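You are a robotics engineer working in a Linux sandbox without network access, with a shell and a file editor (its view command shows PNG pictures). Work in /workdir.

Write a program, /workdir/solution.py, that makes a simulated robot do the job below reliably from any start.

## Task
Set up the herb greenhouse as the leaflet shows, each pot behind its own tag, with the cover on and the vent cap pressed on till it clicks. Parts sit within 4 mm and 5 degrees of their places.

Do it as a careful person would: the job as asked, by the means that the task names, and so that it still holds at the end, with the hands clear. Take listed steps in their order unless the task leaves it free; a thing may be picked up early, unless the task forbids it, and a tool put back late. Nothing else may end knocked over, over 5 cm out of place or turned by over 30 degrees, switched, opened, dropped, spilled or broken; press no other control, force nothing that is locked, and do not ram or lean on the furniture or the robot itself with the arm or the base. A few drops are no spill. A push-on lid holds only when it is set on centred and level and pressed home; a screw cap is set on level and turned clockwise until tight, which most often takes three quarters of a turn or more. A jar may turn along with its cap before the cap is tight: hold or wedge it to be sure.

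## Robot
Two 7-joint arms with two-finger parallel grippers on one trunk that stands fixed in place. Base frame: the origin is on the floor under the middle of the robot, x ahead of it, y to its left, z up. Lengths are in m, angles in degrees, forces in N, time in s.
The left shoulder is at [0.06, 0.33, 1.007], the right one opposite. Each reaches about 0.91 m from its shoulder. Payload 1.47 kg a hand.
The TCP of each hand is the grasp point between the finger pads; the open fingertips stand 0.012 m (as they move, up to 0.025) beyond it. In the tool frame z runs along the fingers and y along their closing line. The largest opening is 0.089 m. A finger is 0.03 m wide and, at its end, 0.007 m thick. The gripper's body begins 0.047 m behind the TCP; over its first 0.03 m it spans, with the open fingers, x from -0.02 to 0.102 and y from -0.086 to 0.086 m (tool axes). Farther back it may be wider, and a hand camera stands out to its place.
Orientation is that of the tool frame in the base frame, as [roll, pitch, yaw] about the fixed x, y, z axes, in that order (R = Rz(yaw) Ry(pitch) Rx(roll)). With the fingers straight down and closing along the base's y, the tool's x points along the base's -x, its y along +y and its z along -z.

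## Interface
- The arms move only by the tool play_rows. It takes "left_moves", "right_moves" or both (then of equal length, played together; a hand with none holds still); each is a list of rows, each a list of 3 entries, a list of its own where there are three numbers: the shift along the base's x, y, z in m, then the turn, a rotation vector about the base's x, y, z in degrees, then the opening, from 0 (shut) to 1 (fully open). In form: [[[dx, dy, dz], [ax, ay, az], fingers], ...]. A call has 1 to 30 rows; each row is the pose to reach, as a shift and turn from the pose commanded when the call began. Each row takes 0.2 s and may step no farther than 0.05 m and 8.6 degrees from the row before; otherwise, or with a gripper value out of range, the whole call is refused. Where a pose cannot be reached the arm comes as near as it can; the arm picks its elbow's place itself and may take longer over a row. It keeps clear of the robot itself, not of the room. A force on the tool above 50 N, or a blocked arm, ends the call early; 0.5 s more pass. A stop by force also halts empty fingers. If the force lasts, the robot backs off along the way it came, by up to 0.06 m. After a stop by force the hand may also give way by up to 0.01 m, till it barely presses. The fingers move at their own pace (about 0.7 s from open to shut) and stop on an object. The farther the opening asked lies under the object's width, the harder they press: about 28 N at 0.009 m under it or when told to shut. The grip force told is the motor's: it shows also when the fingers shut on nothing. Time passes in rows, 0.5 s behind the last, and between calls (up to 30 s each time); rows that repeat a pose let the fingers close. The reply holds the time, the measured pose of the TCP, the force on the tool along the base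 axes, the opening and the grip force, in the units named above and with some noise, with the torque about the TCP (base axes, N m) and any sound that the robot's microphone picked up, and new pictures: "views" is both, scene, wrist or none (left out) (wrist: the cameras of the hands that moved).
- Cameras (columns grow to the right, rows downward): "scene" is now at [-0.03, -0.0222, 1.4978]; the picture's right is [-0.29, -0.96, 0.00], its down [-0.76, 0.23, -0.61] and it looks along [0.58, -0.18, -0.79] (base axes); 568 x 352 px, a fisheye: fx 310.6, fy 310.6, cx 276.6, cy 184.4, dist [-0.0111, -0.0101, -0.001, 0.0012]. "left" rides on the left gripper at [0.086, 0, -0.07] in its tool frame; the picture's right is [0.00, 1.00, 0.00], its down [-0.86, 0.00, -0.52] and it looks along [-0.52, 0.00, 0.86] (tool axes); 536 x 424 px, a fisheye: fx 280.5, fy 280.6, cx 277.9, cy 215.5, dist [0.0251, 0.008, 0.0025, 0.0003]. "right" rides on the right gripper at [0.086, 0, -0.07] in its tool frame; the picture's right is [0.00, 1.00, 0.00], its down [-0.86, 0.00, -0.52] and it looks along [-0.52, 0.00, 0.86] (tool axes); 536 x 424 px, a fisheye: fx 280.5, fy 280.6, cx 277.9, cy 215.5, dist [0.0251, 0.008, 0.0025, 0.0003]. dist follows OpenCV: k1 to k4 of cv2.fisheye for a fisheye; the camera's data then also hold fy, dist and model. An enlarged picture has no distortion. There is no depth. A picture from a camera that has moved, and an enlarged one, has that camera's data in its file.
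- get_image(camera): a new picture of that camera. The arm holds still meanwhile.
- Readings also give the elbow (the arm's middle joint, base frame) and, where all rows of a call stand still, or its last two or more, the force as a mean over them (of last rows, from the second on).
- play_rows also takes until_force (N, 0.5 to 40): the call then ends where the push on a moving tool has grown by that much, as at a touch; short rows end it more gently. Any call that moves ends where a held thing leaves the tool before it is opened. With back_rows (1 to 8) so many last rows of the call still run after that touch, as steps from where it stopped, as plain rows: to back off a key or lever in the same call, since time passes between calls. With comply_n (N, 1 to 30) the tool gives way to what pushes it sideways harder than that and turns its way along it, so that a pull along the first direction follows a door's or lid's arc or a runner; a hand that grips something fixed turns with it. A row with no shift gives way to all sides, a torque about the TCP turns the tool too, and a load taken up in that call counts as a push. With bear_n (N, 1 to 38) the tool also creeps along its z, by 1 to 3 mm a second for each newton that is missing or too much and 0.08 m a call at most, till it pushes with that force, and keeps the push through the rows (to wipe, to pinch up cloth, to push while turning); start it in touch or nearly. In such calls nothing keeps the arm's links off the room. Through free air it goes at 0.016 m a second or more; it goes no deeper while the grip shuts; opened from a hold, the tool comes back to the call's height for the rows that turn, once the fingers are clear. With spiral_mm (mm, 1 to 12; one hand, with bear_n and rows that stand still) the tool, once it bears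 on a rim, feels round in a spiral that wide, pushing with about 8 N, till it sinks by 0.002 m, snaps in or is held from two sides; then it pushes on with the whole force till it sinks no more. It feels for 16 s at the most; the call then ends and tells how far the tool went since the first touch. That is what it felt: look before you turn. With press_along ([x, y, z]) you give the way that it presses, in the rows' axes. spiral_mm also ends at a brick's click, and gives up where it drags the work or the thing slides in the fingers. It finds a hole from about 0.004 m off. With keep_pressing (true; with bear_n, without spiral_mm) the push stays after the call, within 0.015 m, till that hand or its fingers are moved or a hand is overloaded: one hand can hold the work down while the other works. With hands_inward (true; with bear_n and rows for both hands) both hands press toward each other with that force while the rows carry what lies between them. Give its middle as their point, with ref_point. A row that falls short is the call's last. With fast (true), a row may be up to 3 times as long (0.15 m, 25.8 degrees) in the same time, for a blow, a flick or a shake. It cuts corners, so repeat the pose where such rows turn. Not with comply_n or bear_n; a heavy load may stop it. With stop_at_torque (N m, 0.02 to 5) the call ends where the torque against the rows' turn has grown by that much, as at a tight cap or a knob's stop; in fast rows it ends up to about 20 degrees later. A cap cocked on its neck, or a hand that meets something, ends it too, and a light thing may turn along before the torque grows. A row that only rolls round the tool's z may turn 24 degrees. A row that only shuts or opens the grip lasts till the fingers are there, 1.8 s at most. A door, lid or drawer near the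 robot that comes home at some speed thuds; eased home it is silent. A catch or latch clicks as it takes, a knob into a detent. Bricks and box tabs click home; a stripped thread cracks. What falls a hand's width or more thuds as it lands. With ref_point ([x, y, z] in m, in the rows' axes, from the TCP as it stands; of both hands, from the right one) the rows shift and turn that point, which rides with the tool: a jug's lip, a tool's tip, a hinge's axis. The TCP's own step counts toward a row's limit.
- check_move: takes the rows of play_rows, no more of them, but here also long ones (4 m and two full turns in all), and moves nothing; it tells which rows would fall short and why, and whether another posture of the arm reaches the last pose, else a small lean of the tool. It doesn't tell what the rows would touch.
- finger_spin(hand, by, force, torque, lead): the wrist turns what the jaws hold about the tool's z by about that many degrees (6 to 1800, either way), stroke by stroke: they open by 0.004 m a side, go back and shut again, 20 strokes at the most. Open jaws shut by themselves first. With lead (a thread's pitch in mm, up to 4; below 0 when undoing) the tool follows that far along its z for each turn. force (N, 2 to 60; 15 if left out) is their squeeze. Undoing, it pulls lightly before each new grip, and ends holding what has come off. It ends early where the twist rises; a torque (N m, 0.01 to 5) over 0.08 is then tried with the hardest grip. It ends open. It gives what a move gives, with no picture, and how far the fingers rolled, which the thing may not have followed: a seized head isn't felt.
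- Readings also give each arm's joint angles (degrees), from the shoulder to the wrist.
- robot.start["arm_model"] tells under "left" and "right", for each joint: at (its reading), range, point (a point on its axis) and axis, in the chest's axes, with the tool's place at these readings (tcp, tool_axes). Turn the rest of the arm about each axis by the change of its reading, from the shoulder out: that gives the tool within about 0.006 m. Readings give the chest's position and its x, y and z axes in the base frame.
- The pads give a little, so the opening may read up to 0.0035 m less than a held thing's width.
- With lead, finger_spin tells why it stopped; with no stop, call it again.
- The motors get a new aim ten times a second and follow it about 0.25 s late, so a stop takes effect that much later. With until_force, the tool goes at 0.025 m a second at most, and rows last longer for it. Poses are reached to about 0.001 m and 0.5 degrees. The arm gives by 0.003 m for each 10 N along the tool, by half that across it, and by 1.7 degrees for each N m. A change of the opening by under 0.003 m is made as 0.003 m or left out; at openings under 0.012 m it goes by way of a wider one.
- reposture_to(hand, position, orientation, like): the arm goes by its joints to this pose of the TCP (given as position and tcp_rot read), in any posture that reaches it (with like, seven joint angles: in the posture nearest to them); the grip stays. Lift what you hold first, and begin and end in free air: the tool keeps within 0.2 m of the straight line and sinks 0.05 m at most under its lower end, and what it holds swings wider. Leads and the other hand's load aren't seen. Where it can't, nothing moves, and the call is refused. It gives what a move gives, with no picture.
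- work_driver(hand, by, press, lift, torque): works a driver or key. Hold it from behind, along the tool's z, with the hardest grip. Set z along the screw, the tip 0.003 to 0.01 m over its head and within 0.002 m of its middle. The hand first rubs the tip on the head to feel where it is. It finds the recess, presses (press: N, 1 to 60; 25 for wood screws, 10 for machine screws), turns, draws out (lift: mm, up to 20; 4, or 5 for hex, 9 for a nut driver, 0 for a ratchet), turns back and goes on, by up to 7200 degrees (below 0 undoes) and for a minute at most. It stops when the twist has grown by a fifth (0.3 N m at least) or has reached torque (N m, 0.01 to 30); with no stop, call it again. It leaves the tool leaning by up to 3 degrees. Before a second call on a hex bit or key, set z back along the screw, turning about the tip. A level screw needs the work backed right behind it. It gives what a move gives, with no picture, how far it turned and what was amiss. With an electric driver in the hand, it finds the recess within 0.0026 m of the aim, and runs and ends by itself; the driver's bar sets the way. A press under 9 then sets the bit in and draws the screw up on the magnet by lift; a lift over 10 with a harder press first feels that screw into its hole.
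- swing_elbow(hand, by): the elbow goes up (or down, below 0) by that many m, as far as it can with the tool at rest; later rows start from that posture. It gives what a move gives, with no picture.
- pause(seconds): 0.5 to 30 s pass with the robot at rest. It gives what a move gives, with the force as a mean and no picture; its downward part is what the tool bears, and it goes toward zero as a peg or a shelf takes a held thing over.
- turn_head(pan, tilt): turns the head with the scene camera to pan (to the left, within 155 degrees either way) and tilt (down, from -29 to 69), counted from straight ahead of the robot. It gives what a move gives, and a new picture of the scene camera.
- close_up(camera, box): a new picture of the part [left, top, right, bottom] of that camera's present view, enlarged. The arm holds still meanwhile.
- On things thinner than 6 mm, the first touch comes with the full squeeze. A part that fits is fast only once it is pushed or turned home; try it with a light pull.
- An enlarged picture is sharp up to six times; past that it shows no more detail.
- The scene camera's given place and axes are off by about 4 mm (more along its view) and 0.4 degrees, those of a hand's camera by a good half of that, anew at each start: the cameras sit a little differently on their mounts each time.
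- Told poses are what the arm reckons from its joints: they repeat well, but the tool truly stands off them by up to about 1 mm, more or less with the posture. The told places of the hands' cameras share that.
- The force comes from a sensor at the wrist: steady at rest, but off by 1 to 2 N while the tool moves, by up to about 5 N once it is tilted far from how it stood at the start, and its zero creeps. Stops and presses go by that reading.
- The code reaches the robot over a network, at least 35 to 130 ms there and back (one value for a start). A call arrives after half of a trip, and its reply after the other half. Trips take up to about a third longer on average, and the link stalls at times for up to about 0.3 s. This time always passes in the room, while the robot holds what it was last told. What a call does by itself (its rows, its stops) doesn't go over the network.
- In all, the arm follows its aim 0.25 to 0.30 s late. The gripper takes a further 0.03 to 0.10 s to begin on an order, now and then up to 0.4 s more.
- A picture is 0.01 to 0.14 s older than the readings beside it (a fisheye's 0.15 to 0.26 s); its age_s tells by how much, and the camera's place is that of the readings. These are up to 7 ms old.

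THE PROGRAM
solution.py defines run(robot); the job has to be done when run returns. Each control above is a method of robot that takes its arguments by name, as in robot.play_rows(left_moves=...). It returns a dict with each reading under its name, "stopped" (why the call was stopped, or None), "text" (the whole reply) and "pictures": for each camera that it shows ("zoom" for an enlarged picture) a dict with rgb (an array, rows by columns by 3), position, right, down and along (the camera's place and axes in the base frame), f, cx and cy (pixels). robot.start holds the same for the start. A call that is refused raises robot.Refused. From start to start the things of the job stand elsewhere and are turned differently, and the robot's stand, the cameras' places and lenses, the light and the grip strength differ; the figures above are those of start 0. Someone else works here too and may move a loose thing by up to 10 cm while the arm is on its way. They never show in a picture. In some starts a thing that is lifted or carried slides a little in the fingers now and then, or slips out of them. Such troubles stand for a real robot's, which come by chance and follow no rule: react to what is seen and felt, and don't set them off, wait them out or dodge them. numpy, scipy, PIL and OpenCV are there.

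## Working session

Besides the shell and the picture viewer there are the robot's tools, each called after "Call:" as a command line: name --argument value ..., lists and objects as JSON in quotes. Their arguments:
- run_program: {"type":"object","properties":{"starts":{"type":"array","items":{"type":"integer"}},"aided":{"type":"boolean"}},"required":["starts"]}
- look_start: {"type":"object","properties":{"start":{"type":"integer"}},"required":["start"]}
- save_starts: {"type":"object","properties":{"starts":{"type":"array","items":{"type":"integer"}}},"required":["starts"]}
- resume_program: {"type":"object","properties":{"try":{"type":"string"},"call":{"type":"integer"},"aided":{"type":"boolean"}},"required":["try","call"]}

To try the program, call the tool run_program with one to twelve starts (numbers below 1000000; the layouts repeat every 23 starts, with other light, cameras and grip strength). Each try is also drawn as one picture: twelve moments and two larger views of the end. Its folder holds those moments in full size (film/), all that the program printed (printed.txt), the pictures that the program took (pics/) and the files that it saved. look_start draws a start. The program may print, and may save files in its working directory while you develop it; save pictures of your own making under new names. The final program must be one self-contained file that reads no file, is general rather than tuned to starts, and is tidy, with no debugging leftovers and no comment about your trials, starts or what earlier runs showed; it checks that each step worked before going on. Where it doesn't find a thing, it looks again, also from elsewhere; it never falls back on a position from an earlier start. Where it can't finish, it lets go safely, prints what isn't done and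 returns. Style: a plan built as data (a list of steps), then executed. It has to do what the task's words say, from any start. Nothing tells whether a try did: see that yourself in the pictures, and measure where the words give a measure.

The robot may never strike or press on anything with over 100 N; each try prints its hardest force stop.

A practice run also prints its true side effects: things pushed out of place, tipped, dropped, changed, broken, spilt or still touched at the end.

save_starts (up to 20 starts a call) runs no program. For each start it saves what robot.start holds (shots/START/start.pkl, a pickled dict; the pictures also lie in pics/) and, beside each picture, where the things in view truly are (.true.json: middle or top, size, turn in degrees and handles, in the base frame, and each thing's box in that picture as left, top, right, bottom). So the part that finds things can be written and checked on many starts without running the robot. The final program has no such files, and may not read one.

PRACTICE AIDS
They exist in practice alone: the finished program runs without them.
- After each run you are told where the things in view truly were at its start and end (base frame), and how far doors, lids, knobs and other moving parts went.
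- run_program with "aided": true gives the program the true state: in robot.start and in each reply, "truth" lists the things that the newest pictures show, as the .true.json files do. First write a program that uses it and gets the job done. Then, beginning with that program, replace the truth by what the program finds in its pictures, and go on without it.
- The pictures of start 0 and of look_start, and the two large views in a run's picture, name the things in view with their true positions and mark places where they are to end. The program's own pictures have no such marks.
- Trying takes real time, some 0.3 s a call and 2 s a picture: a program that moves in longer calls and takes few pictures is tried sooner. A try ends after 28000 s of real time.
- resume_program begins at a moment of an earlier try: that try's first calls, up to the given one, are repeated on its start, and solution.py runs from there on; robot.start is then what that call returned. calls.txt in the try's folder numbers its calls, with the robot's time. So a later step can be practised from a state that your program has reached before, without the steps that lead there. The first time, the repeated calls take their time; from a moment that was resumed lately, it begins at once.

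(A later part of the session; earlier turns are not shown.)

View /workdir/runs/022_start0/film.png

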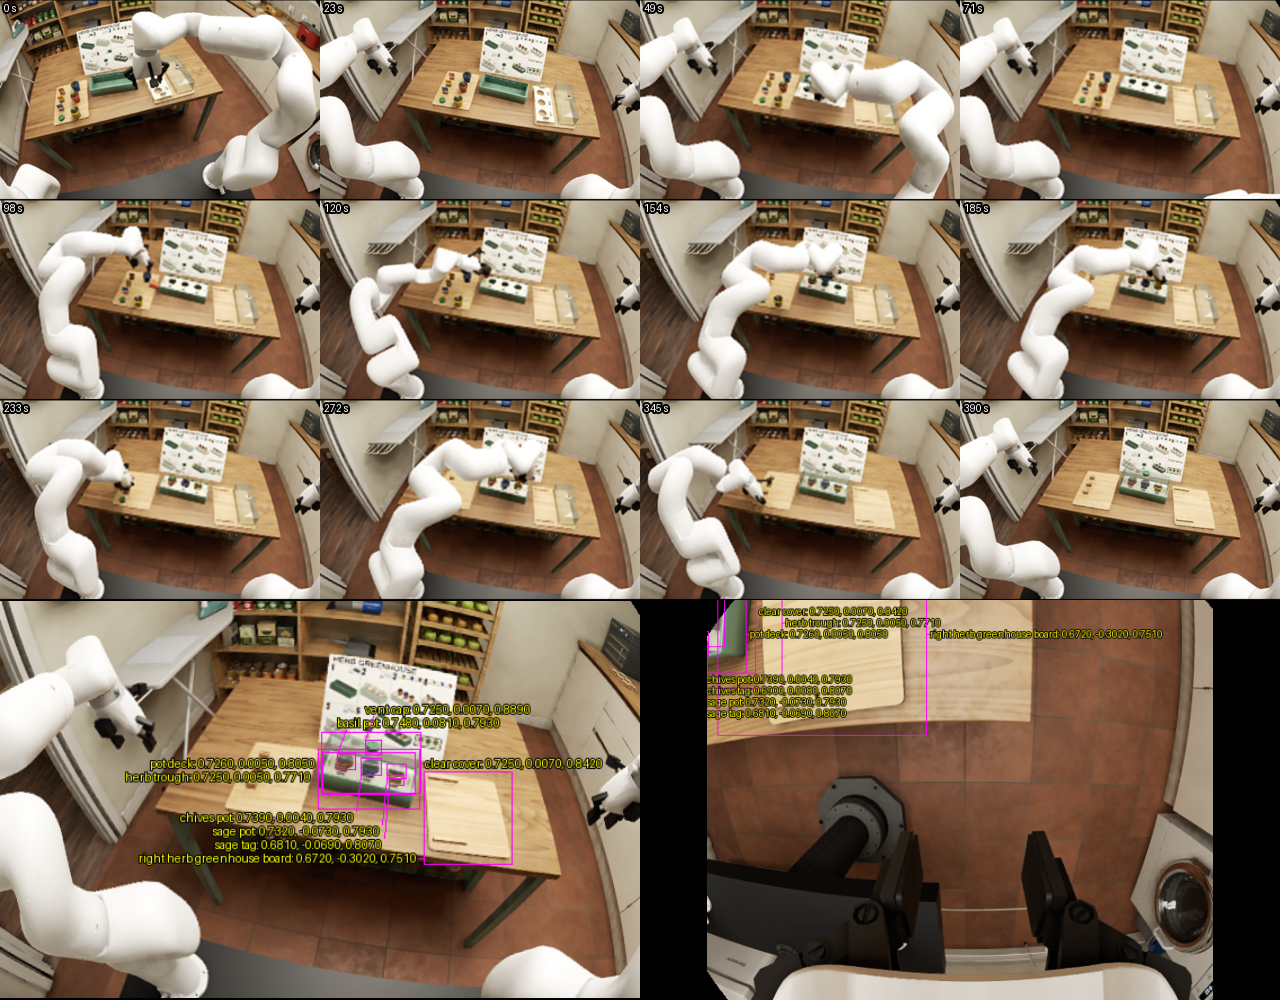

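```bash
cd /workdir && grep -v '\] *\. ' runs/022_start0/log.txt | sed -n '38,140p' | cut -c1-190; tail -1 runs/022_start0/log.txt
```

```text
[  7   8.7] search sage tag 0.32 rest 0 [ 719.3 -122.6  750. ] y-94.5 t0.0 | err [  18.3 -462.6    0. ] yaw 85.5 true tilt 1
[  7   8.7] search sage tag 0.94 rest 0 [705.3 342.1 750. ] y0.0 t0.0 | err [4.3 2.1 0. ] yaw 0.0 true tilt 1
[  7   8.7] search sage tag 0.18 rest 0 [ 542.  -240.5  750. ] y14.1 t0.0 | err [-159.  -580.5    0. ] yaw 14.1 true tilt 1
[  9  22.9] === PUT deck
[ 11  28.1]  calibrate 0.87 [ 0.1 -1.2 -2.   0.1 -0.   0. ]
[ 12  28.1]  search trough 1.00 rest 0 [724.9   5.  739.6] y-6.1 t0.0 | err [-0.1  0.  -0.4] yaw -0.1 true tilt 0
[ 14  31.6]  calibrate 0.93 [-0.  -1.2 -2.   0.1  0.   0. ]
[ 15  31.6]  search deck 1.00 rest 0 [ 668.5 -236.8  765.6] y92.3 t0.0 | err [-0.5  0.2  2.1] yaw 0.3 true tilt 0
[ 15  31.6]  TAKE deck 0.21 r [-267.7   25.     0. ] -> [724.9   5.  793.3] y-6.1 t0.0
[ 20  44.3]  take deck sup 0.76 seen 0.98 moved [ 0.3 -1.2 -0.4  0.   0.   0.1] | err [-0.2 -1.   1.7] yaw 0.4 true tilt 0
[ 20  44.3]     check sup 1.00 seen 0.97
[ 22  48.8]  load(1) deck sup 1.00 seen 0.96 moved [0.  0.  0.1 0.1 0.2 0. ] | err [ 0.4 -0.4  2.2] yaw -0.0 true tilt 0
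[ 22  48.8]  trough trough sup 0.91 seen 0.21 moved [-0.  -0.2  0.   0.   0.  -0.1] | err [-0.1 -0.2 -0.4] yaw -0.3 true tilt 0
[ 25  53.4]  load(1) deck sup 0.98 seen 0.96 moved [-0.  -0.  -0.   0.  -0.1  0. ] | err [-0.1 -0.6  1.6] yaw -0.0 true tilt 0
[ 29  59.5]  load(1) deck sup 0.99 seen 0.96 moved [-0.5  0.  -2.6  0.1  3.9 -0. ] | err [ 0.1 -0.2  1.9] yaw -0.0 true tilt 4
[ 30  63.1]  let go deck over seat [-0.1 -0.1  0.5]
[ 33  66.2] seated deck sup 0.93 seen 1.00 moved [-0.4 -0.4 -1.2 -0.9  0.2  0.1] | err [-0.5 -0.1  0.6] yaw -0.0 true tilt 0
[ 33  66.2] === PUT basil pot
[ 37  76.8]  calibrate 0.96 [-1.3 -1.5 -1.1  0.1 -0.  -0. ]
[ 38  76.8]  search basil pot 0.98 rest 0 [674.9 240.7 749.6] y0.0 t0.0 | err [-0.1  0.7 -0.4] yaw 0.0 true tilt 0
[ 38  76.8]  TAKE basil pot 0.19 l [-60.  25.   0.] -> [746.8  80.7 751.3] y8.9 t0.0
[ 43  88.0]  take basil pot sup 0.92 seen 1.00 moved [-0.3  0.2  0.5  0.   0.   0. ] | err [-0.4  1.   0.1] yaw 0.0 true tilt 0
[ 43  88.0]     check sup 1.00 seen 1.00
[ 44  90.3]  TROUBLE in put the basil pot slipped out of the fingers
[ 44  90.3] === RECOVER
[ 45  91.9] === PUT basil pot
[ 47  94.6]  search basil pot 0.94 rest 3 [714.6 154.9 767.5] y54.5 t83.4 | err [-1.   0.4 -3. ] yaw 0.0 true tilt 75
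[ 51 101.4]   search basil pot 0.83 rest 3 [714.4 157.  768.6] y73.5 t75.4 | err [0.6 1.3 3.5] yaw 0.0 true tilt 75
[ 51 101.4]   search basil pot 0.97 rest 3 [714.6 154.3 769. ] y45.0 t78.7 | err [-0.1 -0.8  1.7] yaw 0.0 true tilt 75
[ 51 101.4]  closer basil pot 0.69 rest 3 [714.2 155.7 766.9] y125.8 t77.4 | err [-0.4  0.3  0.5] yaw 0.0 true tilt 75
[ 51 101.4]  TAKE basil pot 1.39 l [ 77.6 -15.  -17.6] -> [746.8  80.7 751.3] y-36.1 t0.0
[ 56 114.0]  take basil pot sup 0.52 seen 0.60 moved [-0.1  0.1  0.3  0.9 -0.1 -0.7] | err [-0.   0.2  1.4] yaw 0.0 true tilt 75
[ 56 114.0]     check sup 0.57 seen 0.52
[ 58 120.1]  load(1) basil pot sup 0.99 seen 0.78 moved [ 1.7 -1.4 -0.2 -0.2 -1.3 -0.6] | err [ 0.4  1.5 -0.8] yaw 0.0 true tilt 1
[ 58 120.1]  trough trough sup 0.90 seen 0.74 moved [1.  1.5 0.  0.  0.  0.1] | err [ 1.   1.5 -0.4] yaw -0.1 true tilt 0
[ 58 120.1]  seat deck sup 0.00 seen 0.00 moved [0. 0. 0. 0. 0. 0.] 
[ 61 124.5]  load(1) basil pot sup 0.97 seen 0.81 moved [-0.9  0.1  0.5 -0.1  0.7 -0.8] | err [0.3 1.  0.5] yaw 0.0 true tilt 1
[ 61 124.5]  seat deck sup 0.00 seen 0.00 moved [0. 0. 0. 0. 0. 0.] 
[ 62 129.3]  let go basil pot over seat [ 0.1  0.1 12.3]
[ 65 132.4] seated basil pot sup 0.97 seen 1.00 moved [0.4 2.8 2.6 0.8 0.4 0.9] | err [ 0.4  1.  -0.1] yaw 0.0 true tilt 0
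[ 65 132.4] === PUT chives pot
[ 67 136.4]  search chives pot 1.00 rest 0 [764.5 240.7 749.6] y0.0 t0.0 | err [-0.5  0.7 -0.4] yaw 0.0 true tilt 0
[ 67 136.4]  TAKE chives pot 0.06 l [15. 25.  0.] -> [738.4   3.2 751.3] y-6.1 t0.0
[ 72 146.1]  take chives pot sup 0.91 seen 1.00 moved [-0.1 -0.5  0.2  0.   0.   0. ] | err [-0.6  0.2 -0.2] yaw 0.0 true tilt 0
[ 72 146.1]     check sup 0.97 seen 1.00
[ 74 149.8]  load(1) chives pot sup 1.00 seen 0.78 moved [-0.3  0.3 -0.8  0.2  0.7  0.5] | err [-0.2  0.4 -1.1] yaw 0.0 true tilt 0
[ 74 149.8]  trough trough sup 0.96 seen 0.73 moved [0.4 0.5 0.  0.  0.  0. ] | err [ 0.4  0.5 -0.4] yaw -0.1 true tilt 0
[ 74 149.8]  seat deck sup 0.99 seen 0.90 moved [0.7 1.4 0.  0.  0.  0. ] 
[ 77 154.1]  load(1) chives pot sup 0.92 seen 0.81 moved [ 1.  -0.5  1.1 -0.3 -1.2  1.2] | err [ 0.2  0.6 -0.2] yaw 0.0 true tilt 1
[ 77 154.1]  seat deck sup 1.00 seen 0.22 moved [-0.  -0.4  0.   0.   0.   0. ] 
[ 78 159.5]  let go chives pot over seat [ 0.1 -0.2  6.5]
[ 81 162.7] seated chives pot sup 0.94 seen 1.00 moved [-0.5 -0.6  2.5  0.1  0.2  0.1] | err [-0.2 -0.1 -0.2] yaw 0.0 true tilt 0
[ 81 162.7] === PUT sage pot
[ 83 166.3]  search sage pot 0.86 rest 0 [564.5 239.4 749.6] y0.0 t0.0 | err [-0.5  0.4 -0.4] yaw 0.0 true tilt 0
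[ 83 166.3]  TAKE sage pot 0.49 l [-60.  25.   0.] -> [730.8 -73.  751.3] y8.9 t0.0
[ 88 176.6]  take sage pot sup 0.91 seen 1.00 moved [0.3 0.2 1.  0.  0.  0. ] | err [-0.2  0.6  0.6] yaw 0.0 true tilt 0
[ 88 176.6]     check sup 1.00 seen 1.00
[ 90 180.5]  load(1) sage pot sup 0.91 seen 0.78 moved [-0.  -0.5 -0.7 -0.5  0.1 -0.5] | err [-0.2  0.7  0.5] yaw 0.0 true tilt 0
[ 90 180.5]  trough trough sup 0.99 seen 0.65 moved [ 0.5 -0.1  0.   0.   0.   0. ] | err [ 1.1  1.3 -0.4] yaw -0.1 true tilt 0
[ 90 180.5]  seat deck sup 1.00 seen 0.89 moved [0.8 0.3 0.  0.  0.  0. ] 
[ 93 184.8]  load(1) sage pot sup 0.93 seen 0.81 moved [ 0.2  0.1  0.6  0.2 -0.4  0.3] | err [-0.5  1.3  0.4] yaw 0.0 true tilt 0
[ 93 184.8]  seat deck sup 1.00 seen 0.26 moved [-0.6 -0.2  0.   0.   0.   0. ] 
[ 94 189.1]  let go sage pot over seat [ 0.  -0.3 19.8]
[ 97 192.2] seated sage pot sup 1.00 seen 1.00 moved [-0.   0.2  3.  -0.1 -0.3 -0.2] | err [-0.6  0.6  0.3] yaw 0.0 true tilt 0
[ 97 192.2] === PUT basil tag
[ 99 196.3]  search basil tag 0.88 rest 0 [765.7 341.1 749.6] y-0.1 t0.0 | err [-0.3  1.1 -0.4] yaw -0.1 true tilt 1
[ 99 196.3]  TAKE basil tag 0.02 l [-0.1 20.   0. ] -> [698.4  87.8 781.8] y-6.1 t0.0
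[104 205.4]  take basil tag sup 0.77 seen 0.86 moved [-0.2 -0.6 -0.9  0.   0.   0.1] | err [-0.5  0.5 -1.3] yaw 0.0 true tilt 1
[104 205.4]     check sup 0.72 seen 0.87
[106 209.1]  load(13) basil tag sup 0.86 seen 0.55 moved [ 2.5  0.3 -1.4  0.4  1.1 -0.2] | err [-1.5  0.3 -2.9] yaw -0.2 true tilt 1
[106 209.1]  trough trough sup 0.94 seen 0.91 moved [-1.1 -0.4  0.   0.   0.   0.1] | err [ 0.4  1.3 -0.4] yaw -0.1 true tilt 0
[106 209.1]  seat deck sup 1.00 seen 1.00 moved [-0.7 -0.2  0.   0.   0.   0. ] 
[109 213.4]  load(1) basil tag sup 1.00 seen 0.60 moved [ 0.2 -0.4  2.3 -0.3  0.7  0.3] | err [-0.7  0.2 -1.1] yaw 0.1 true tilt 0
[109 213.4]  seat deck sup 1.00 seen 0.80 moved [-0.2 -0.7  0.   0.   0.   0. ] 
[111 215.4]  load(1) basil tag sup 0.99 seen 0.59 moved [ 0.1 -0.1  0.2 -0.2 -0.1  0.1] | err [-0.8 -0.  -0.9] yaw 0.2 true tilt 0
[111 215.4]  seat deck sup 0.85 seen 0.62 moved [ 0.  -0.2  0.   0.   0.   0. ] 
[112 219.4]  let go basil tag over seat [ 0.2 -0.3 -0.1]
[115 222.5] seated basil tag sup 0.89 seen 0.87 moved [ 0.4 -0.4 -1.   0.   0.  -0.2] | err [-0.1  0.3 -1.2] yaw -0.4 true tilt 0
[115 222.5] === PUT chives tag
[117 225.8]  search chives tag 0.66 rest 0 [635.9 340.6 749.6] y-0.2 t0.0 | err [-0.1  0.6 -0.4] yaw -0.2 true tilt 1
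[117 225.8]  TAKE chives tag 0.15 l [-0.2 15.   0. ] -> [689.2   9.2 781.8] y-6.1 t0.0
[122 234.8]  take chives tag sup 0.67 seen 0.86 moved [-0.5 -0.5 -1.   0.   0.   0.3] | err [-0.6  0.1 -1.4] yaw 0.1 true tilt 1
[122 234.8]     check sup 0.72 seen 0.88
[124 239.1]  load(1) chives tag sup 0.92 seen 0.55 moved [-2.1  0.1 -0.5  0.1  2.3  0.2] | err [-0.9  1.  -1.9] yaw 0.1 true tilt 1
[124 239.1]  trough trough sup 0.97 seen 0.92 moved [ 0.3 -0.1  0.   0.   0.   0. ] | err [ 0.8  0.6 -0.4] yaw -0.1 true tilt 0
[124 239.1]  seat deck sup 1.00 seen 1.00 moved [1.1 0.7 0.  0.  0.  0. ] 
[127 243.3]  load(1) chives tag sup 1.00 seen 0.60 moved [ 0.7 -0.3  1.4 -0.1 -0.5 -0.3] | err [-0.9  0.6 -1. ] yaw 0.4 true tilt 1
[127 243.3]  seat deck sup 0.94 seen 0.73 moved [-0.7 -0.4  0.   0.   0.   0. ] 
[129 245.4]  load(1) chives tag sup 0.98 seen 0.60 moved [ 0.   0.  -0.2 -0.1 -0.1  0. ] | err [-0.6  0.6 -1.2] yaw -0.1 true tilt 0
[129 245.4]  seat deck sup 0.83 seen 0.63 moved [-0.1 -0.4  0.   0.   0.   0. ] 
[130 249.5]  let go chives tag over seat [-0.3 -0.6 -0.7]
[133 252.7] seated chives tag sup 0.75 seen 0.87 moved [-0.1 -0.5 -0.7  0.   0.  -0. ] | err [-0.6  0.7 -0.9] yaw -0.2 true tilt 0
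[133 252.7] === PUT sage tag
[135 256.3]  search sage tag 0.98 rest 0 [700.2 340.4 749.6] y-0.7 t0.0 | err [-0.8  0.4 -0.4] yaw -0.7 true tilt 1
[135 256.3]  TAKE sage tag 0.10 l [-0.7 20.   0. ] -> [681.1 -68.4 781.8] y-6.1 t0.0
[140 265.3]  take sage tag sup 0.78 seen 0.86 moved [ 0.1  0.  -0.5  0.   0.   0.7] | err [-0.7  0.4 -0.9] yaw 0.0 true tilt 1
[140 265.3]     check sup 0.72 seen 0.87
[142 270.2]  load(13) sage tag sup 0.84 seen 0.56 moved [-0.8  2.2 -0.6  1.   1.3  2.3] | err [-0.2  1.  -0.6] yaw 2.3 true tilt 1
[142 270.2]  trough trough sup 0.93 seen 0.91 moved [-0.3  0.6  0.   0.   0.   0.1] | err [ 0.6  1.2 -0.4] yaw -0.1 true tilt 0
[142 270.2]  seat deck sup 1.00 seen 1.00 moved [0.4 0.5 0.  0.  0.  0. ] 
[145 274.4]  load(1) sage tag sup 0.96 seen 0.59 moved [-0.3  1.7  1.6  5.3  0.7 -2.2] | err [-0.6  0.9  0.7] yaw 0.0 true tilt 6
[145 274.4]  seat deck sup 0.89 seen 1.00 moved [-0.5 -0.3  0.   0.   0.   0. ] 
[147 276.4]  load(1) sage tag sup 0.97 seen 0.59 moved [-0.1  0.1 -0.3  0.2  0.  -0.1] | err [ 0.1 -0.   0.3] yaw 0.5 true tilt 1
[207 390.1] end; cpu 22.859441313
```

```bash
cd /workdir && mkdir -p old/src3 && cp src/*.py old/src3/
```

```text
(no output)
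```

Call:
run_program --starts '[2,3,4,5,6,7]' --aided true

```text
start 2: the program ran to its end; ended at 343 s after 189 calls; force stops 0; side effects: none; picture: runs/023_start2/film.png
truly, at the start (base frame, m): herb trough middle [0.693, 0.056, 0.771], turned -100.0 degrees; pot deck middle [0.706, -0.203, 0.777], turned -2.0 degrees; basil pot middle [0.675, 0.29, 0.789], turned -90.0 degrees; basil tag middle [0.765, 0.39, 0.775], turned -90.0 degrees; chives pot middle [0.76, 0.275, 0.789], turned -4.0 degrees; chives tag middle [0.635, 0.39, 0.775], turned -90.0 degrees; sage pot middle [0.585, 0.29, 0.789], turned 10.0 degrees; sage tag middle [0.7, 0.39, 0.775], turned -90.0 degrees; clear cover middle [0.702, -0.334, 0.798], turned -2.0 degrees; vent cap middle [0.575, 0.39, 0.757], turned -90.0 degrees; left herb greenhouse board middle [0.69, 0.335, 0.758], turned -90.0 degrees
truly, at the end (base frame, m): herb trough middle [0.693, 0.055, 0.771], turned -100.0 degrees; pot deck middle [0.694, 0.056, 0.805], turned -100.0 degrees; basil pot middle [0.72, 0.13, 0.793], turned -85.0 degrees; basil tag middle [0.672, 0.138, 0.807], turned -100.0 degrees; chives pot middle [0.707, 0.053, 0.793], turned 2.0 degrees; chives tag middle [0.659, 0.061, 0.807], turned -99.0 degrees; sage pot middle [0.694, -0.024, 0.793], turned 1.0 degrees; sage tag middle [0.645, -0.015, 0.807], turned -100.0 degrees; clear cover middle [0.694, 0.055, 0.843], turned 80.0 degrees; vent cap middle [0.694, 0.055, 0.889], turned -86.0 degrees; left herb greenhouse board middle [0.69, 0.335, 0.758], turned -90.0 degrees
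The greenhouse is set up.
calls 189 time 343.4

start 3: the program ran to its end; ended at 410 s after 220 calls; force stops 0; side effects: none; picture: runs/023_start3/film.png
truly, at the start (base frame, m): herb trough middle [0.696, -0.007, 0.771], turned -101.0 degrees; pot deck middle [0.676, -0.257, 0.777], turned 4.0 degrees; basil pot middle [0.677, 0.241, 0.789], turned -92.0 degrees; basil tag middle [0.771, 0.338, 0.775], turned -92.0 degrees; chives pot middle [0.767, 0.238, 0.789], turned -42.0 degrees; chives tag middle [0.641, 0.342, 0.775], turned -92.0 degrees; sage pot middle [0.587, 0.244, 0.789], turned 8.0 degrees; sage tag middle [0.706, 0.34, 0.775], turned -92.0 degrees; clear cover middle [0.684, -0.388, 0.798], turned 4.0 degrees; vent cap middle [0.58, 0.344, 0.757], turned -92.0 degrees
truly, at the end (base frame, m): herb trough middle [0.696, -0.007, 0.771], turned -101.0 degrees; pot deck middle [0.695, -0.006, 0.805], turned -101.0 degrees; basil pot middle [0.724, 0.069, 0.793], turned -132.0 degrees; basil tag middle [0.675, 0.078, 0.807], turned -101.0 degrees; chives pot middle [0.709, -0.007, 0.793], turned -37.0 degrees; chives tag middle [0.66, 0.0, 0.807], turned -101.0 degrees; sage pot middle [0.695, -0.085, 0.793], turned 13.0 degrees; sage tag middle [0.646, -0.076, 0.807], turned -100.0 degrees; clear cover middle [0.696, -0.006, 0.842], turned 79.0 degrees; vent cap middle [0.696, -0.006, 0.889], turned -85.0 degrees; right herb greenhouse board middle [0.68, -0.322, 0.751], turned -86.0 degrees
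put the cover on: the cover slipped out of the fingers
The greenhouse is set up.
calls 220 time 410.4

start 4: the program ran to its end; ended at 449 s after 236 calls; force stops 0; side effects: none; picture: runs/023_start4/film.png
truly, at the start (base frame, m): herb trough middle [0.704, -0.011, 0.771], turned -91.0 degrees; pot deck middle [0.701, -0.259, 0.777], turned -7.0 degrees; basil pot middle [0.682, 0.243, 0.789], turned -85.0 degrees; basil tag middle [0.764, 0.35, 0.775], turned -85.0 degrees; chives pot middle [0.771, 0.25, 0.789], turned -35.0 degrees; chives tag middle [0.634, 0.339, 0.775], turned -85.0 degrees; sage pot middle [0.577, 0.226, 0.789], turned 135.0 degrees; sage tag middle [0.699, 0.345, 0.775], turned -85.0 degrees; clear cover middle [0.685, -0.389, 0.798], turned -7.0 degrees; vent cap middle [0.574, 0.335, 0.757], turned -85.0 degrees
truly, at the end (base frame, m): herb trough middle [0.704, -0.011, 0.771], turned -91.0 degrees; pot deck middle [0.705, -0.011, 0.805], turned -91.0 degrees; basil pot middle [0.72, 0.067, 0.793], turned -105.0 degrees; basil tag middle [0.67, 0.068, 0.807], turned 90.0 degrees; chives pot middle [0.72, -0.011, 0.793], turned -34.0 degrees; chives tag middle [0.67, -0.01, 0.807], turned -91.0 degrees; sage pot middle [0.718, -0.089, 0.793], turned 149.0 degrees; sage tag middle [0.669, -0.089, 0.807], turned -91.0 degrees; clear cover middle [0.704, -0.011, 0.843], turned 89.0 degrees; vent cap middle [0.704, -0.011, 0.889], turned -93.0 degrees; right herb greenhouse board middle [0.693, -0.324, 0.751], turned -97.0 degrees
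stick the basil tag in its slot: the basil tag slipped out of the fingers
stick the chives tag in its slot: the left arm fell short of its aim (out of reach)
The greenhouse is set up.
calls 236 time 449.4

start 5: the program ran to its end; ended at 370 s after 196 calls; force stops 0; side effects: none; picture: runs/023_start5/film.png
truly, at the start (base frame, m): herb trough middle [0.706, 0.112, 0.771], turned -84.0 degrees; pot deck middle [0.696, -0.153, 0.777], turned -3.0 degrees; basil pot middle [0.675, 0.34, 0.789], turned -90.0 degrees; basil tag middle [0.765, 0.44, 0.775], turned -90.0 degrees; chives pot middle [0.75, 0.338, 0.789], turned -91.0 degrees; chives tag middle [0.635, 0.44, 0.775], turned -90.0 degrees; sage pot middle [0.585, 0.34, 0.789], turned 10.0 degrees; sage tag middle [0.7, 0.44, 0.775], turned -90.0 degrees; clear cover middle [0.69, -0.284, 0.798], turned -3.0 degrees; vent cap middle [0.575, 0.44, 0.757], turned -90.0 degrees
truly, at the end (base frame, m): herb trough middle [0.706, 0.112, 0.771], turned -84.0 degrees; pot deck middle [0.706, 0.113, 0.805], turned -84.0 degrees; basil pot middle [0.712, 0.191, 0.793], turned -84.0 degrees; basil tag middle [0.662, 0.186, 0.807], turned -84.0 degrees; chives pot middle [0.72, 0.115, 0.793], turned -85.0 degrees; chives tag middle [0.671, 0.109, 0.807], turned -84.0 degrees; sage pot middle [0.729, 0.037, 0.793], turned 5.0 degrees; sage tag middle [0.679, 0.032, 0.807], turned -84.0 degrees; clear cover middle [0.707, 0.114, 0.842], turned 96.0 degrees; vent cap middle [0.707, 0.114, 0.889], turned -87.0 degrees; left herb greenhouse board middle [0.69, 0.385, 0.758], turned -90.0 degrees
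set the cap on the vent: the cap is no longer where it was
The greenhouse is set up.
calls 196 time 369.7

start 6: the program ran to its end; ended at 512 s after 266 calls; force stops 0; side effects: none; picture: runs/023_start6/film.png
truly, at the start (base frame, m): herb trough middle [0.696, -0.005, 0.771], turned -91.0 degrees; pot deck middle [0.669, -0.236, 0.777], turned 2.0 degrees; basil pot middle [0.675, 0.24, 0.789], turned -90.0 degrees; basil tag middle [0.766, 0.34, 0.775], turned -90.0 degrees; chives pot middle [0.765, 0.24, 0.789], turned -40.0 degrees; chives tag middle [0.636, 0.34, 0.775], turned -90.0 degrees; sage pot middle [0.601, 0.229, 0.789], turned 81.0 degrees; sage tag middle [0.701, 0.34, 0.775], turned -90.0 degrees; clear cover middle [0.674, -0.367, 0.798], turned 2.0 degrees; vent cap middle [0.575, 0.34, 0.757], turned -90.0 degrees
truly, at the end (base frame, m): herb trough middle [0.696, -0.005, 0.771], turned -91.0 degrees; pot deck middle [0.667, -0.236, 0.777], turned 2.0 degrees; basil pot middle [0.675, 0.24, 0.789], turned -90.0 degrees; basil tag middle [0.766, 0.34, 0.775], turned -90.0 degrees; chives pot middle [0.765, 0.24, 0.789], turned -40.0 degrees; chives tag middle [0.636, 0.34, 0.775], turned -90.0 degrees; sage pot middle [0.601, 0.229, 0.789], turned 81.0 degrees; sage tag middle [0.701, 0.34, 0.775], turned -90.0 degrees; clear cover middle [0.674, -0.367, 0.798], turned 2.0 degrees; vent cap middle [0.575, 0.34, 0.757], turned -90.0 degrees; right herb greenhouse board middle [0.671, -0.301, 0.751], turned -88.0 degrees
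lay the deck in the trough: the deck does not sit in its place
lay the deck in the trough: the deck does not go down on its seat
lay the deck in the trough: the deck does not go down on its seat
lay the deck in the trough: the deck does not go down on its seat
lay the deck in the trough: the deck does not go down on its seat
Not done: lay the deck in the trough; hang the basil pot in its hole; hang the chives pot in its hole; hang the sage pot in its hole; stick the basil tag in its slot; stick the chives tag in its slot; stick the sage tag in its slot; put the cover on; set the cap on the vent; press the cap till it clicks
calls 266 time 512.0

start 7: the program ran to its end; ended at 365 s after 198 calls; force stops 0; side effects: none; picture: runs/023_start7/film.png
truly, at the start (base frame, m): herb trough middle [0.709, -0.002, 0.771], turned -100.0 degrees; pot deck middle [0.699, -0.239, 0.777], turned -1.0 degrees; basil pot middle [0.673, 0.243, 0.789], turned -89.0 degrees; basil tag middle [0.761, 0.345, 0.775], turned -89.0 degrees; chives pot middle [0.763, 0.245, 0.789], turned -39.0 degrees; chives tag middle [0.632, 0.342, 0.775], turned -89.0 degrees; sage pot middle [0.598, 0.236, 0.789], turned 26.0 degrees; sage tag middle [0.697, 0.344, 0.775], turned -89.0 degrees; clear cover middle [0.696, -0.37, 0.798], turned -1.0 degrees; vent cap middle [0.571, 0.341, 0.757], turned -89.0 degrees
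truly, at the end (base frame, m): herb trough middle [0.709, -0.002, 0.771], turned -100.0 degrees; pot deck middle [0.71, -0.002, 0.805], turned -101.0 degrees; basil pot middle [0.737, 0.074, 0.794], turned 169.0 degrees; basil tag middle [0.689, 0.081, 0.807], turned -100.0 degrees; chives pot middle [0.723, -0.005, 0.793], turned -41.0 degrees; chives tag middle [0.675, 0.005, 0.807], turned -101.0 degrees; sage pot middle [0.711, -0.08, 0.793], turned -8.0 degrees; sage tag middle [0.661, -0.072, 0.807], turned -101.0 degrees; clear cover middle [0.71, -0.002, 0.842], turned 80.0 degrees; vent cap middle [0.71, -0.002, 0.889], turned -85.0 degrees
put the cover on: the cover slipped out of the fingers
The greenhouse is set up.
calls 198 time 364.8
```

```bash
cd /workdir; awk '/=== PUT deck/{f=1} f' runs/023_start6/log.txt | cut -c1-200 | sed -n 1,95p
```

```text
[  9  21.9] === PUT deck
[ 10  27.0]  . r play 20 [694.9   6.  940.2] w 0.089 g 0.0 F [-0.2  0.5  0. ] [ 12  39  22  76 -19  48  11]  
[ 11  27.0]  calibrate 0.83 [ 0.7 -0.6 -1.6 -0.1 -0.1  0.1]
[ 12  27.0]  search trough 0.98 rest 0 [696.   -4.2 739.9] y-0.7 t0.0 | err [ 0.   0.8 -0.1] yaw 0.3 true tilt 0
[ 13  30.1]  . r play 11 [ 677.7 -222.5  941.3] w 0.089 g 0.1 F [-0.2  0.4 -0.1] [ -8  22  21  99 -10  45   6]  
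[ 14  30.1]  calibrate 0.91 [ 0.6 -0.7 -1.6 -0.1  0.   0.1]
[ 15  30.1]  search deck 1.00 rest 0 [ 667.5 -236.3  761.9] y92.2 t0.0 | err [-1.5 -0.3 -1.6] yaw 0.2 true tilt 0
[ 15  30.1]  TAKE deck 0.76 r [-267.8   15.     0. ] -> [696.   -4.2 793.6] y-0.7 t0.0
[ 16  35.5]   . r play 17 [ 669.1 -273.9  840.7] w 0.04 g 0.0 F [-0.2 -0.1  0. ] [-30  42  39  90 -12  56 -84]  
[ 18  39.1]   . r play 14 [ 669.9 -274.5  794. ] w 0.04 g 0.0 F [ 0.   0.3 -0.2] [-28  46  37  91 -14  50 -84]  
[ 19  40.3]   . r play 2 [ 669.9 -274.6  794.1] w 0.024 g 27.3 F [ 0.2  0.1 -0.2] [-28  46  37  91 -14  50 -84]  
[ 20  41.9]   . r play 5 [ 670.2 -274.1  824.8] w 0.024 g 28.4 F [ 0.1 -0.3 -1.5] [-29  43  38  91 -12  54 -84]  
[ 20  41.9]  take deck sup 0.97 seen 0.98 moved [ 0.9 -0.3  3.6  0.   0.   0. ] | err [-0.6 -0.6  2. ] yaw 0.2 true tilt 0
[ 20  41.9]     check sup 1.00 seen 0.97
[ 21  46.5]  . r play 20 [548.1  -2.3 862. ] w 0.024 g 28.5 F [-0.1  0.4 -1.4] [ 24  22  13 110 -22  38  53]  
[ 22  46.5]  load(1) deck sup 1.00 seen 0.96 moved [-1.  -0.1 -3.3  0.1  4.5 -0.2] | err [0.2 0.1 2.4] yaw 0.2 true tilt 5
[ 22  46.5]   search trough 0.30 rest 0 [705.5  -4.9 739.1] y-0.8 t0.0 | err [ 9.5  0.1 -0.9] yaw 0.2 true tilt 0
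[ 22  46.5]  trough trough sup 0.57 seen 0.18 moved [-0.  -0.2  0.   0.   0.  -0.1] | err [ 0.   0.6 -0.1] yaw 0.2 true tilt 0
[ 23  49.2]  . r play 9 [666.1  -3.9 861.6] w 0.024 g 28.0 F [-0.2  0.6 -0.8] [ 23  38  10  87 -24  41  47]  
[ 24  51.0]  . r play 6 [666.1  -3.9 847.4] w 0.024 g 27.6 F [-0.1  0.4 -1.2] [ 23  39   9  87 -25  39  48]  
[ 25  51.0]  load(1) deck sup 0.99 seen 0.96 moved [-0.  -0.  -0.1  0.  -0.1  0. ] | err [-0.4 -0.6  2.9] yaw 0.2 true tilt 0
[ 26  54.2]  . r play 17 [665.6  -4.3 824.6] w 0.024 g 27.8 F [0.3 0.7 0.6] [ 24  41   8  88 -26  37  49] stopped in row 13 (right hand): the force on the tool changed by as mu 
[ 26  54.2]  let go deck over seat [-0.4 -0.1  2.8]
[ 27  55.4]   . r play 2 [665.6  -4.3 824.7] w 0.0355 g 0.0 F [ 0.   0.5 -0.3] [ 24  41   8  88 -26  37  49]  
[ 28  57.2]   . r play 6 [665.7  -4.7 874.8] w 0.0355 g 0.0 F [ 0.2  0.5 -0.5] [ 23  37   9  87 -24  42  46]  
[ 30  59.8]  . r play 9 [687.5  18.8 911.8] w 0.089 g 0.2 F [ 0.   0.5 -0.4] [ 16  44  20  70 -18  54  11]  
[ 31  59.8]  TROUBLE in check_seated the deck does not sit in its place
[ 31  59.8] seated deck sup 0.82 seen 0.92 moved [-0.2 -0.3  7.1 -0.5 -5.9 -0.1] | err [-0.  -0.1  2.3] yaw 0.1 true tilt 7
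[ 31  59.8] seated deck sup 0.76 seen 1.00 moved [ 0.6 -0.1  7.1 -0.7 -2.8 -0. ] | err [1.5 0.1 2.4] yaw 0.2 true tilt 7
[ 31  59.8] === RECOVER
[ 32  61.5]  . r play 5 [687.4  18.9 942. ] w 0.089 g 0.1 F [ 0.1  0.4 -0.3] [ 17  43  20  67 -17  58  11]  
[ 32  61.5] === PUT deck
[ 33  63.3]  . r play 6 [700.5  -8.  926.2] w 0.089 g 0.0 F [ 0.2  0.5 -0.4] [ 12  39  20  78 -17  46  10]  
[ 34  63.3]  search deck 1.00 rest 7 [705.7  -4.6 799.8] y-0.8 t6.5 | err [0.2 0.4 2.2] yaw 0.2 true tilt 7
[ 35  72.9]   . r play 8 [666.8  54.2 965.6] w 0.089 g 0.0 F [ 0.2  0.3 -0.3] [ 19  37  20  73 -18  52  16]  
[ 37  75.4]   . r play 9 [729.5 -70.7 966. ] w 0.089 g 0.1 F [-0.2  0.7 -0.5] [  6  37  21  74 -13  51   1]  
[ 38  75.4]   search deck 0.99 rest 9 [705.7  -4.4 799.9] y-0.8 t6.7 | err [0.1 0.6 2.3] yaw 0.2 true tilt 7
[ 38  75.4]   search deck 0.98 rest 5 [705.7  -4.1 799.6] y-0.9 t6.1 | err [0.3 0.9 2. ] yaw 0.1 true tilt 7
[ 38  75.4]  closer deck 0.97 rest 9 [705.7  -4.3 800. ] y-0.8 t6.4 | err [0.2 0.7 2.4] yaw 0.2 true tilt 7
[ 38  75.4]  TAKE deck 0.05 r [-0.8 30.   0.3] -> [705.5  -4.9 792.8] y-0.8 t0.0
[ 39  88.1]   . r play 9 [666.2  -4.3 876.3] w 0.0397 g 0.0 F [-0.1  0.4  0. ] [ 30  33   0  96 -32  29  57]  
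[ 41  91.9]   . r play 15 [667.   -4.5 825.9] w 0.0397 g 0.0 F [ 0.2  0.5 -0.1] [ 30  38  -1  96 -37  24  62]  
[ 42  93.1]   . r play 2 [666.7  -3.7 826. ] w 0.024 g 28.5 F [-0.1  0.6  0.3] [ 31  38  -1  96 -37  24  62]  
[ 43  94.7]   . r play 5 [666.1  -4.3 855.9] w 0.024 g 27.2 F [-0.1  0.5 -1.1] [ 30  35   1  96 -35  27  59]  
[ 43  94.7]  take deck sup 0.97 seen 0.93 moved [ 0.1 -0.4  0.2 -0.1 -0.3 -0. ] | err [0.2 0.4 2.6] yaw 0.2 true tilt 7
[ 43  94.7]     check sup 0.95 seen 0.97
[ 44  97.2]  . r play 9 [559.6  -2.9 863.3] w 0.024 g 27.5 F [-0.4  0.4 -1. ] [ 32  21   4 114 -31  30  61]  
[ 45  97.2]  load(1) deck sup 0.98 seen 0.96 moved [-0.1 -0.1  0.1  0.1 -0.3 -0.1] | err [-0.7 -0.5  2.7] yaw 0.1 true tilt 1
[ 45  97.2]  trough trough sup 1.00 seen 0.21 moved [0.  0.3 0.  0.  0.  0. ] | err [ 9.5  0.4 -0.9] yaw 0.2 true tilt 0
[ 46  99.7]  . r play 9 [670.   -4.6 863.2] w 0.024 g 27.8 F [-0.1  0.4 -0.8] [ 26  37   5  90 -26  36  49]  
[ 47 101.7]  . r play 7 [670.4  -4.5 847.7] w 0.024 g 28.0 F [ 0.2  0.7 -1. ] [ 27  38   5  90 -26  34  50]  
[ 48 101.7]  load(1) deck sup 0.97 seen 0.96 moved [-0.  -0.  -0.1 -0.  -0.   0. ] | err [ 0.1 -0.1  2.1] yaw 0.1 true tilt 0
[ 49 104.2]  . r play 17 [669.7  -4.2 834.7] w 0.024 g 27.7 F [ 0.   0.6 -0.7] [ 27  39   4  90 -26  33  50] stopped in row 9 (right hand): the force on the tool changed by as muc 
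[ 50 105.6]  . r play 4 [669.6  -4.2 848.9] w 0.024 g 28.1 F [ 0.   0.5 -1.3] [ 26  38   5  89 -25  35  49]  
[ 51 107.4]  . r play 6 [669.6  -4.3 848.8] w 0.024 g 27.2 F [ 0.   0.4 -1.4] [ 26  38   5  89 -25  35  49]  
[ 52 107.4]  load(1) deck sup 0.98 seen 0.96 moved [ 0.1 -0.   0.4  0.2 -1.1 -0. ] | err [-0.1  0.2  2.1] yaw 0.2 true tilt 0
[ 53 110.0]  . r play 17 [670.9  -4.7 834.5] w 0.024 g 28.2 F [-0.4  0.2 -1.1] [ 26  40   5  89 -25  34  49] stopped in row 9 (right hand): the force on the tool changed by as muc 
[ 54 111.3]  . r play 4 [670.8  -4.8 849.1] w 0.024 g 28.0 F [-0.2  0.2 -1.3] [ 26  39   6  88 -24  37  48]  
[ 55 113.2]  . r play 6 [671.7  -4.7 848.6] w 0.024 g 27.7 F [-0.2  0.1 -1.3] [ 26  39   6  88 -24  37  48]  
[ 56 113.2]  load(1) deck sup 0.97 seen 0.96 moved [ 0.2 -0.   1.   0.  -1.3 -0.1] | err [-0.4 -0.4  2.4] yaw 0.0 true tilt 1
[ 57 115.7]  . r play 17 [673.   -3.  835.9] w 0.024 g 27.9 F [-0.7 -0.3  0.6] [ 26  41   6  87 -24  37  47] stopped in row 9 (right hand): the force on the tool changed by as muc 
[ 58 117.1]  . r play 4 [672.4  -3.4 848. ] w 0.024 g 27.6 F [-0.2  0.2 -1. ] [ 26  40   6  86 -24  39  46]  
[ 59 118.9]  . r play 6 [669.3  -4.8 848.1] w 0.024 g 27.6 F [-0.1  0.1 -0.9] [ 26  39   6  87 -23  39  47]  
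[ 60 118.9]  load(1) deck sup 0.99 seen 0.96 moved [ 0.   0.   0.   0.1 -0.1 -0. ] | err [-0.2 -0.7  2.1] yaw 0.0 true tilt 1
[ 61 121.5]  . r play 17 [668.9  -4.6 834.5] w 0.024 g 27.9 F [-0.2  0.3 -0.9] [ 26  40   5  88 -24  36  48] stopped in row 9 (right hand): the force on the tool changed by as muc 
[ 62 122.9]  . r play 4 [669.2  -4.5 849. ] w 0.024 g 28.4 F [-0.1  0.3 -1. ] [ 26  39   6  87 -23  38  47]  
[ 63 124.7]  . r play 6 [671.   -3.2 848.3] w 0.024 g 28.0 F [ 0.   0.3 -0.8] [ 26  40   6  87 -23  39  46]  
[ 64 124.7]  load(1) deck sup 0.97 seen 0.96 moved [ 0.2 -0.1  1.2 -0.1 -1.9 -0.1] | err [-0.7 -0.7  2.6] yaw -0.6 true tilt 2
[ 65 127.2]  . r play 17 [672.4  -2.3 835.9] w 0.024 g 28.1 F [-0.2  0.2  0.6] [ 25  42   7  85 -22  40  45] stopped in row 9 (right hand): the force on the tool changed by as muc 
[ 66 128.6]  . r play 4 [672.1  -2.9 847.9] w 0.024 g 28.4 F [-0.2  0.2 -0.9] [ 25  41   7  84 -21  42  44]  
[ 67 130.4]  . r play 6 [671.7  -6.1 848.5] w 0.024 g 27.5 F [-0.4  0.3 -1. ] [ 25  40   7  85 -21  41  44]  
[ 68 130.4]  load(1) deck sup 0.98 seen 0.96 moved [ 0.   0.   0.1  0.1 -0.1  0. ] | err [-0.6  0.3  2.6] yaw 0.3 true tilt 0
[ 69 132.8]  . r play 17 [671.4  -6.3 835.9] w 0.024 g 27.9 F [-0.7  0.7  1.3] [ 25  41   6  86 -22  39  45] stopped in row 9 (right hand): the force on the tool changed by as muc 
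[ 70 134.2]  . r play 4 [670.9  -6.8 847.8] w 0.024 g 28.0 F [-0.1  0.7 -0.8] [ 25  40   7  85 -21  41  44]  
[ 71 136.0]  . r play 6 [673.5  -2.9 848.1] w 0.024 g 28.2 F [-0.1  0.2 -1.2] [ 25  41   7  83 -21  42  44]  
[ 72 136.0]  load(1) deck sup 0.95 seen 0.96 moved [ 0.   0.  -0.   0.1 -0.1  0.1] | err [0.1 0.2 2.2] yaw -0.1 true tilt 0
[ 73 138.5]  . r play 17 [673.2  -2.6 836. ] w 0.024 g 27.8 F [-0.5  0.4  0.2] [ 25  42   7  84 -21  40  44] stopped in row 9 (right hand): the force on the tool changed by as muc 
[ 74 139.9]  . r play 4 [672.8  -2.3 848.1] w 0.024 g 28.0 F [-0.2  0.3 -1.2] [ 25  41   7  84 -21  42  44]  
[ 75 141.7]  . r play 6 [670.7  -6.5 848.4] w 0.024 g 28.5 F [-0.5  0.4 -1. ] [ 25  40   7  85 -21  42  44]  
[ 76 141.7]  load(1) deck sup 0.97 seen 0.96 moved [ 0.   0.   0.2  0.1 -0.2 -0. ] | err [ 0.3 -0.1  2.6] yaw 0.3 true tilt 0
[ 77 144.2]  . r play 17 [670.7  -5.7 835.7] w 0.024 g 28.2 F [-0.7  0.2  1. ] [ 25  41   6  85 -21  40  45] stopped in row 9 (right hand): the force on the tool changed by as muc 
[ 78 145.6]  . r play 4 [670.   -6.1 848.5] w 0.024 g 27.7 F [-0.3  0.7 -1.4] [ 25  40   7  84 -21  42  44]  
[ 79 147.4]  . r play 6 [672.6  -5.5 848.1] w 0.024 g 28.0 F [-0.3  0.5 -1.3] [ 25  41   7  84 -21  42  44]  
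[ 80 147.4]  load(1) deck sup 0.97 seen 0.96 moved [ 0.   0.   0.2  0.  -0.4  0. ] | err [ 0.  -0.3  2.3] yaw 0.1 true tilt 0
[ 81 149.9]  . r play 17 [674.5  -6.1 836. ] w 0.024 g 28.2 F [-0.8  0.3  0.2] [ 25  42   6  84 -21  41  44] stopped in row 9 (right hand): the force on the tool changed by as muc 
[ 82 151.3]  . r play 4 [674.   -6.  848.1] w 0.024 g 27.7 F [-0.2  0.2 -1.3] [ 25  41   7  83 -20  43  44]  
[ 83 153.1]  . r play 6 [670.7  -3.4 848.3] w 0.024 g 28.2 F [ 0.   0.  -1.2] [ 25  41   7  84 -20  43  44]  
[ 84 153.1]  load(1) deck sup 0.95 seen 0.96 moved [ 0.   0.   0.1  0.  -0.  -0. ] | err [ 0.1 -0.2  2.5] yaw 0.1 true tilt 0
[ 85 155.4]  . r play 17 [670.   -1.7 836. ] w 0.024 g 28.2 F [-0.9  0.  -0.1] [ 25  42   7  84 -20  41  44] stopped in row 8 (right hand): the force on the tool changed by as muc 
[ 86 156.8]  . r play 4 [669.6  -2.5 848.5] w 0.024 g 27.7 F [-0.4  0.6 -1.5] [ 25  41   7  84 -20  42  43]  
[ 86 156.8]  TROUBLE in put the deck does not go down on its seat
[ 86 156.8] === RECOVER
[ 86 156.8]  SET DOWN [ 667.5 -236.3  761.9] y92.2 t0.0
[ 87 161.4]   . r play 20 [ 667.8 -270.2  817.2] w 0.024 g 27.9 F [-0.3  0.3 -1.5] [-31  44  40  92 -12  52 -85]  
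[ 88 164.0]   . r play 17 [ 668.2 -269.8  796. ] w 0.024 g 27.6 F [ 0.   0.4 -0.8] [-30  46  39  92 -13  50 -85] stopped in row 10 (right hand): the force on the tool changed by as mu 
```

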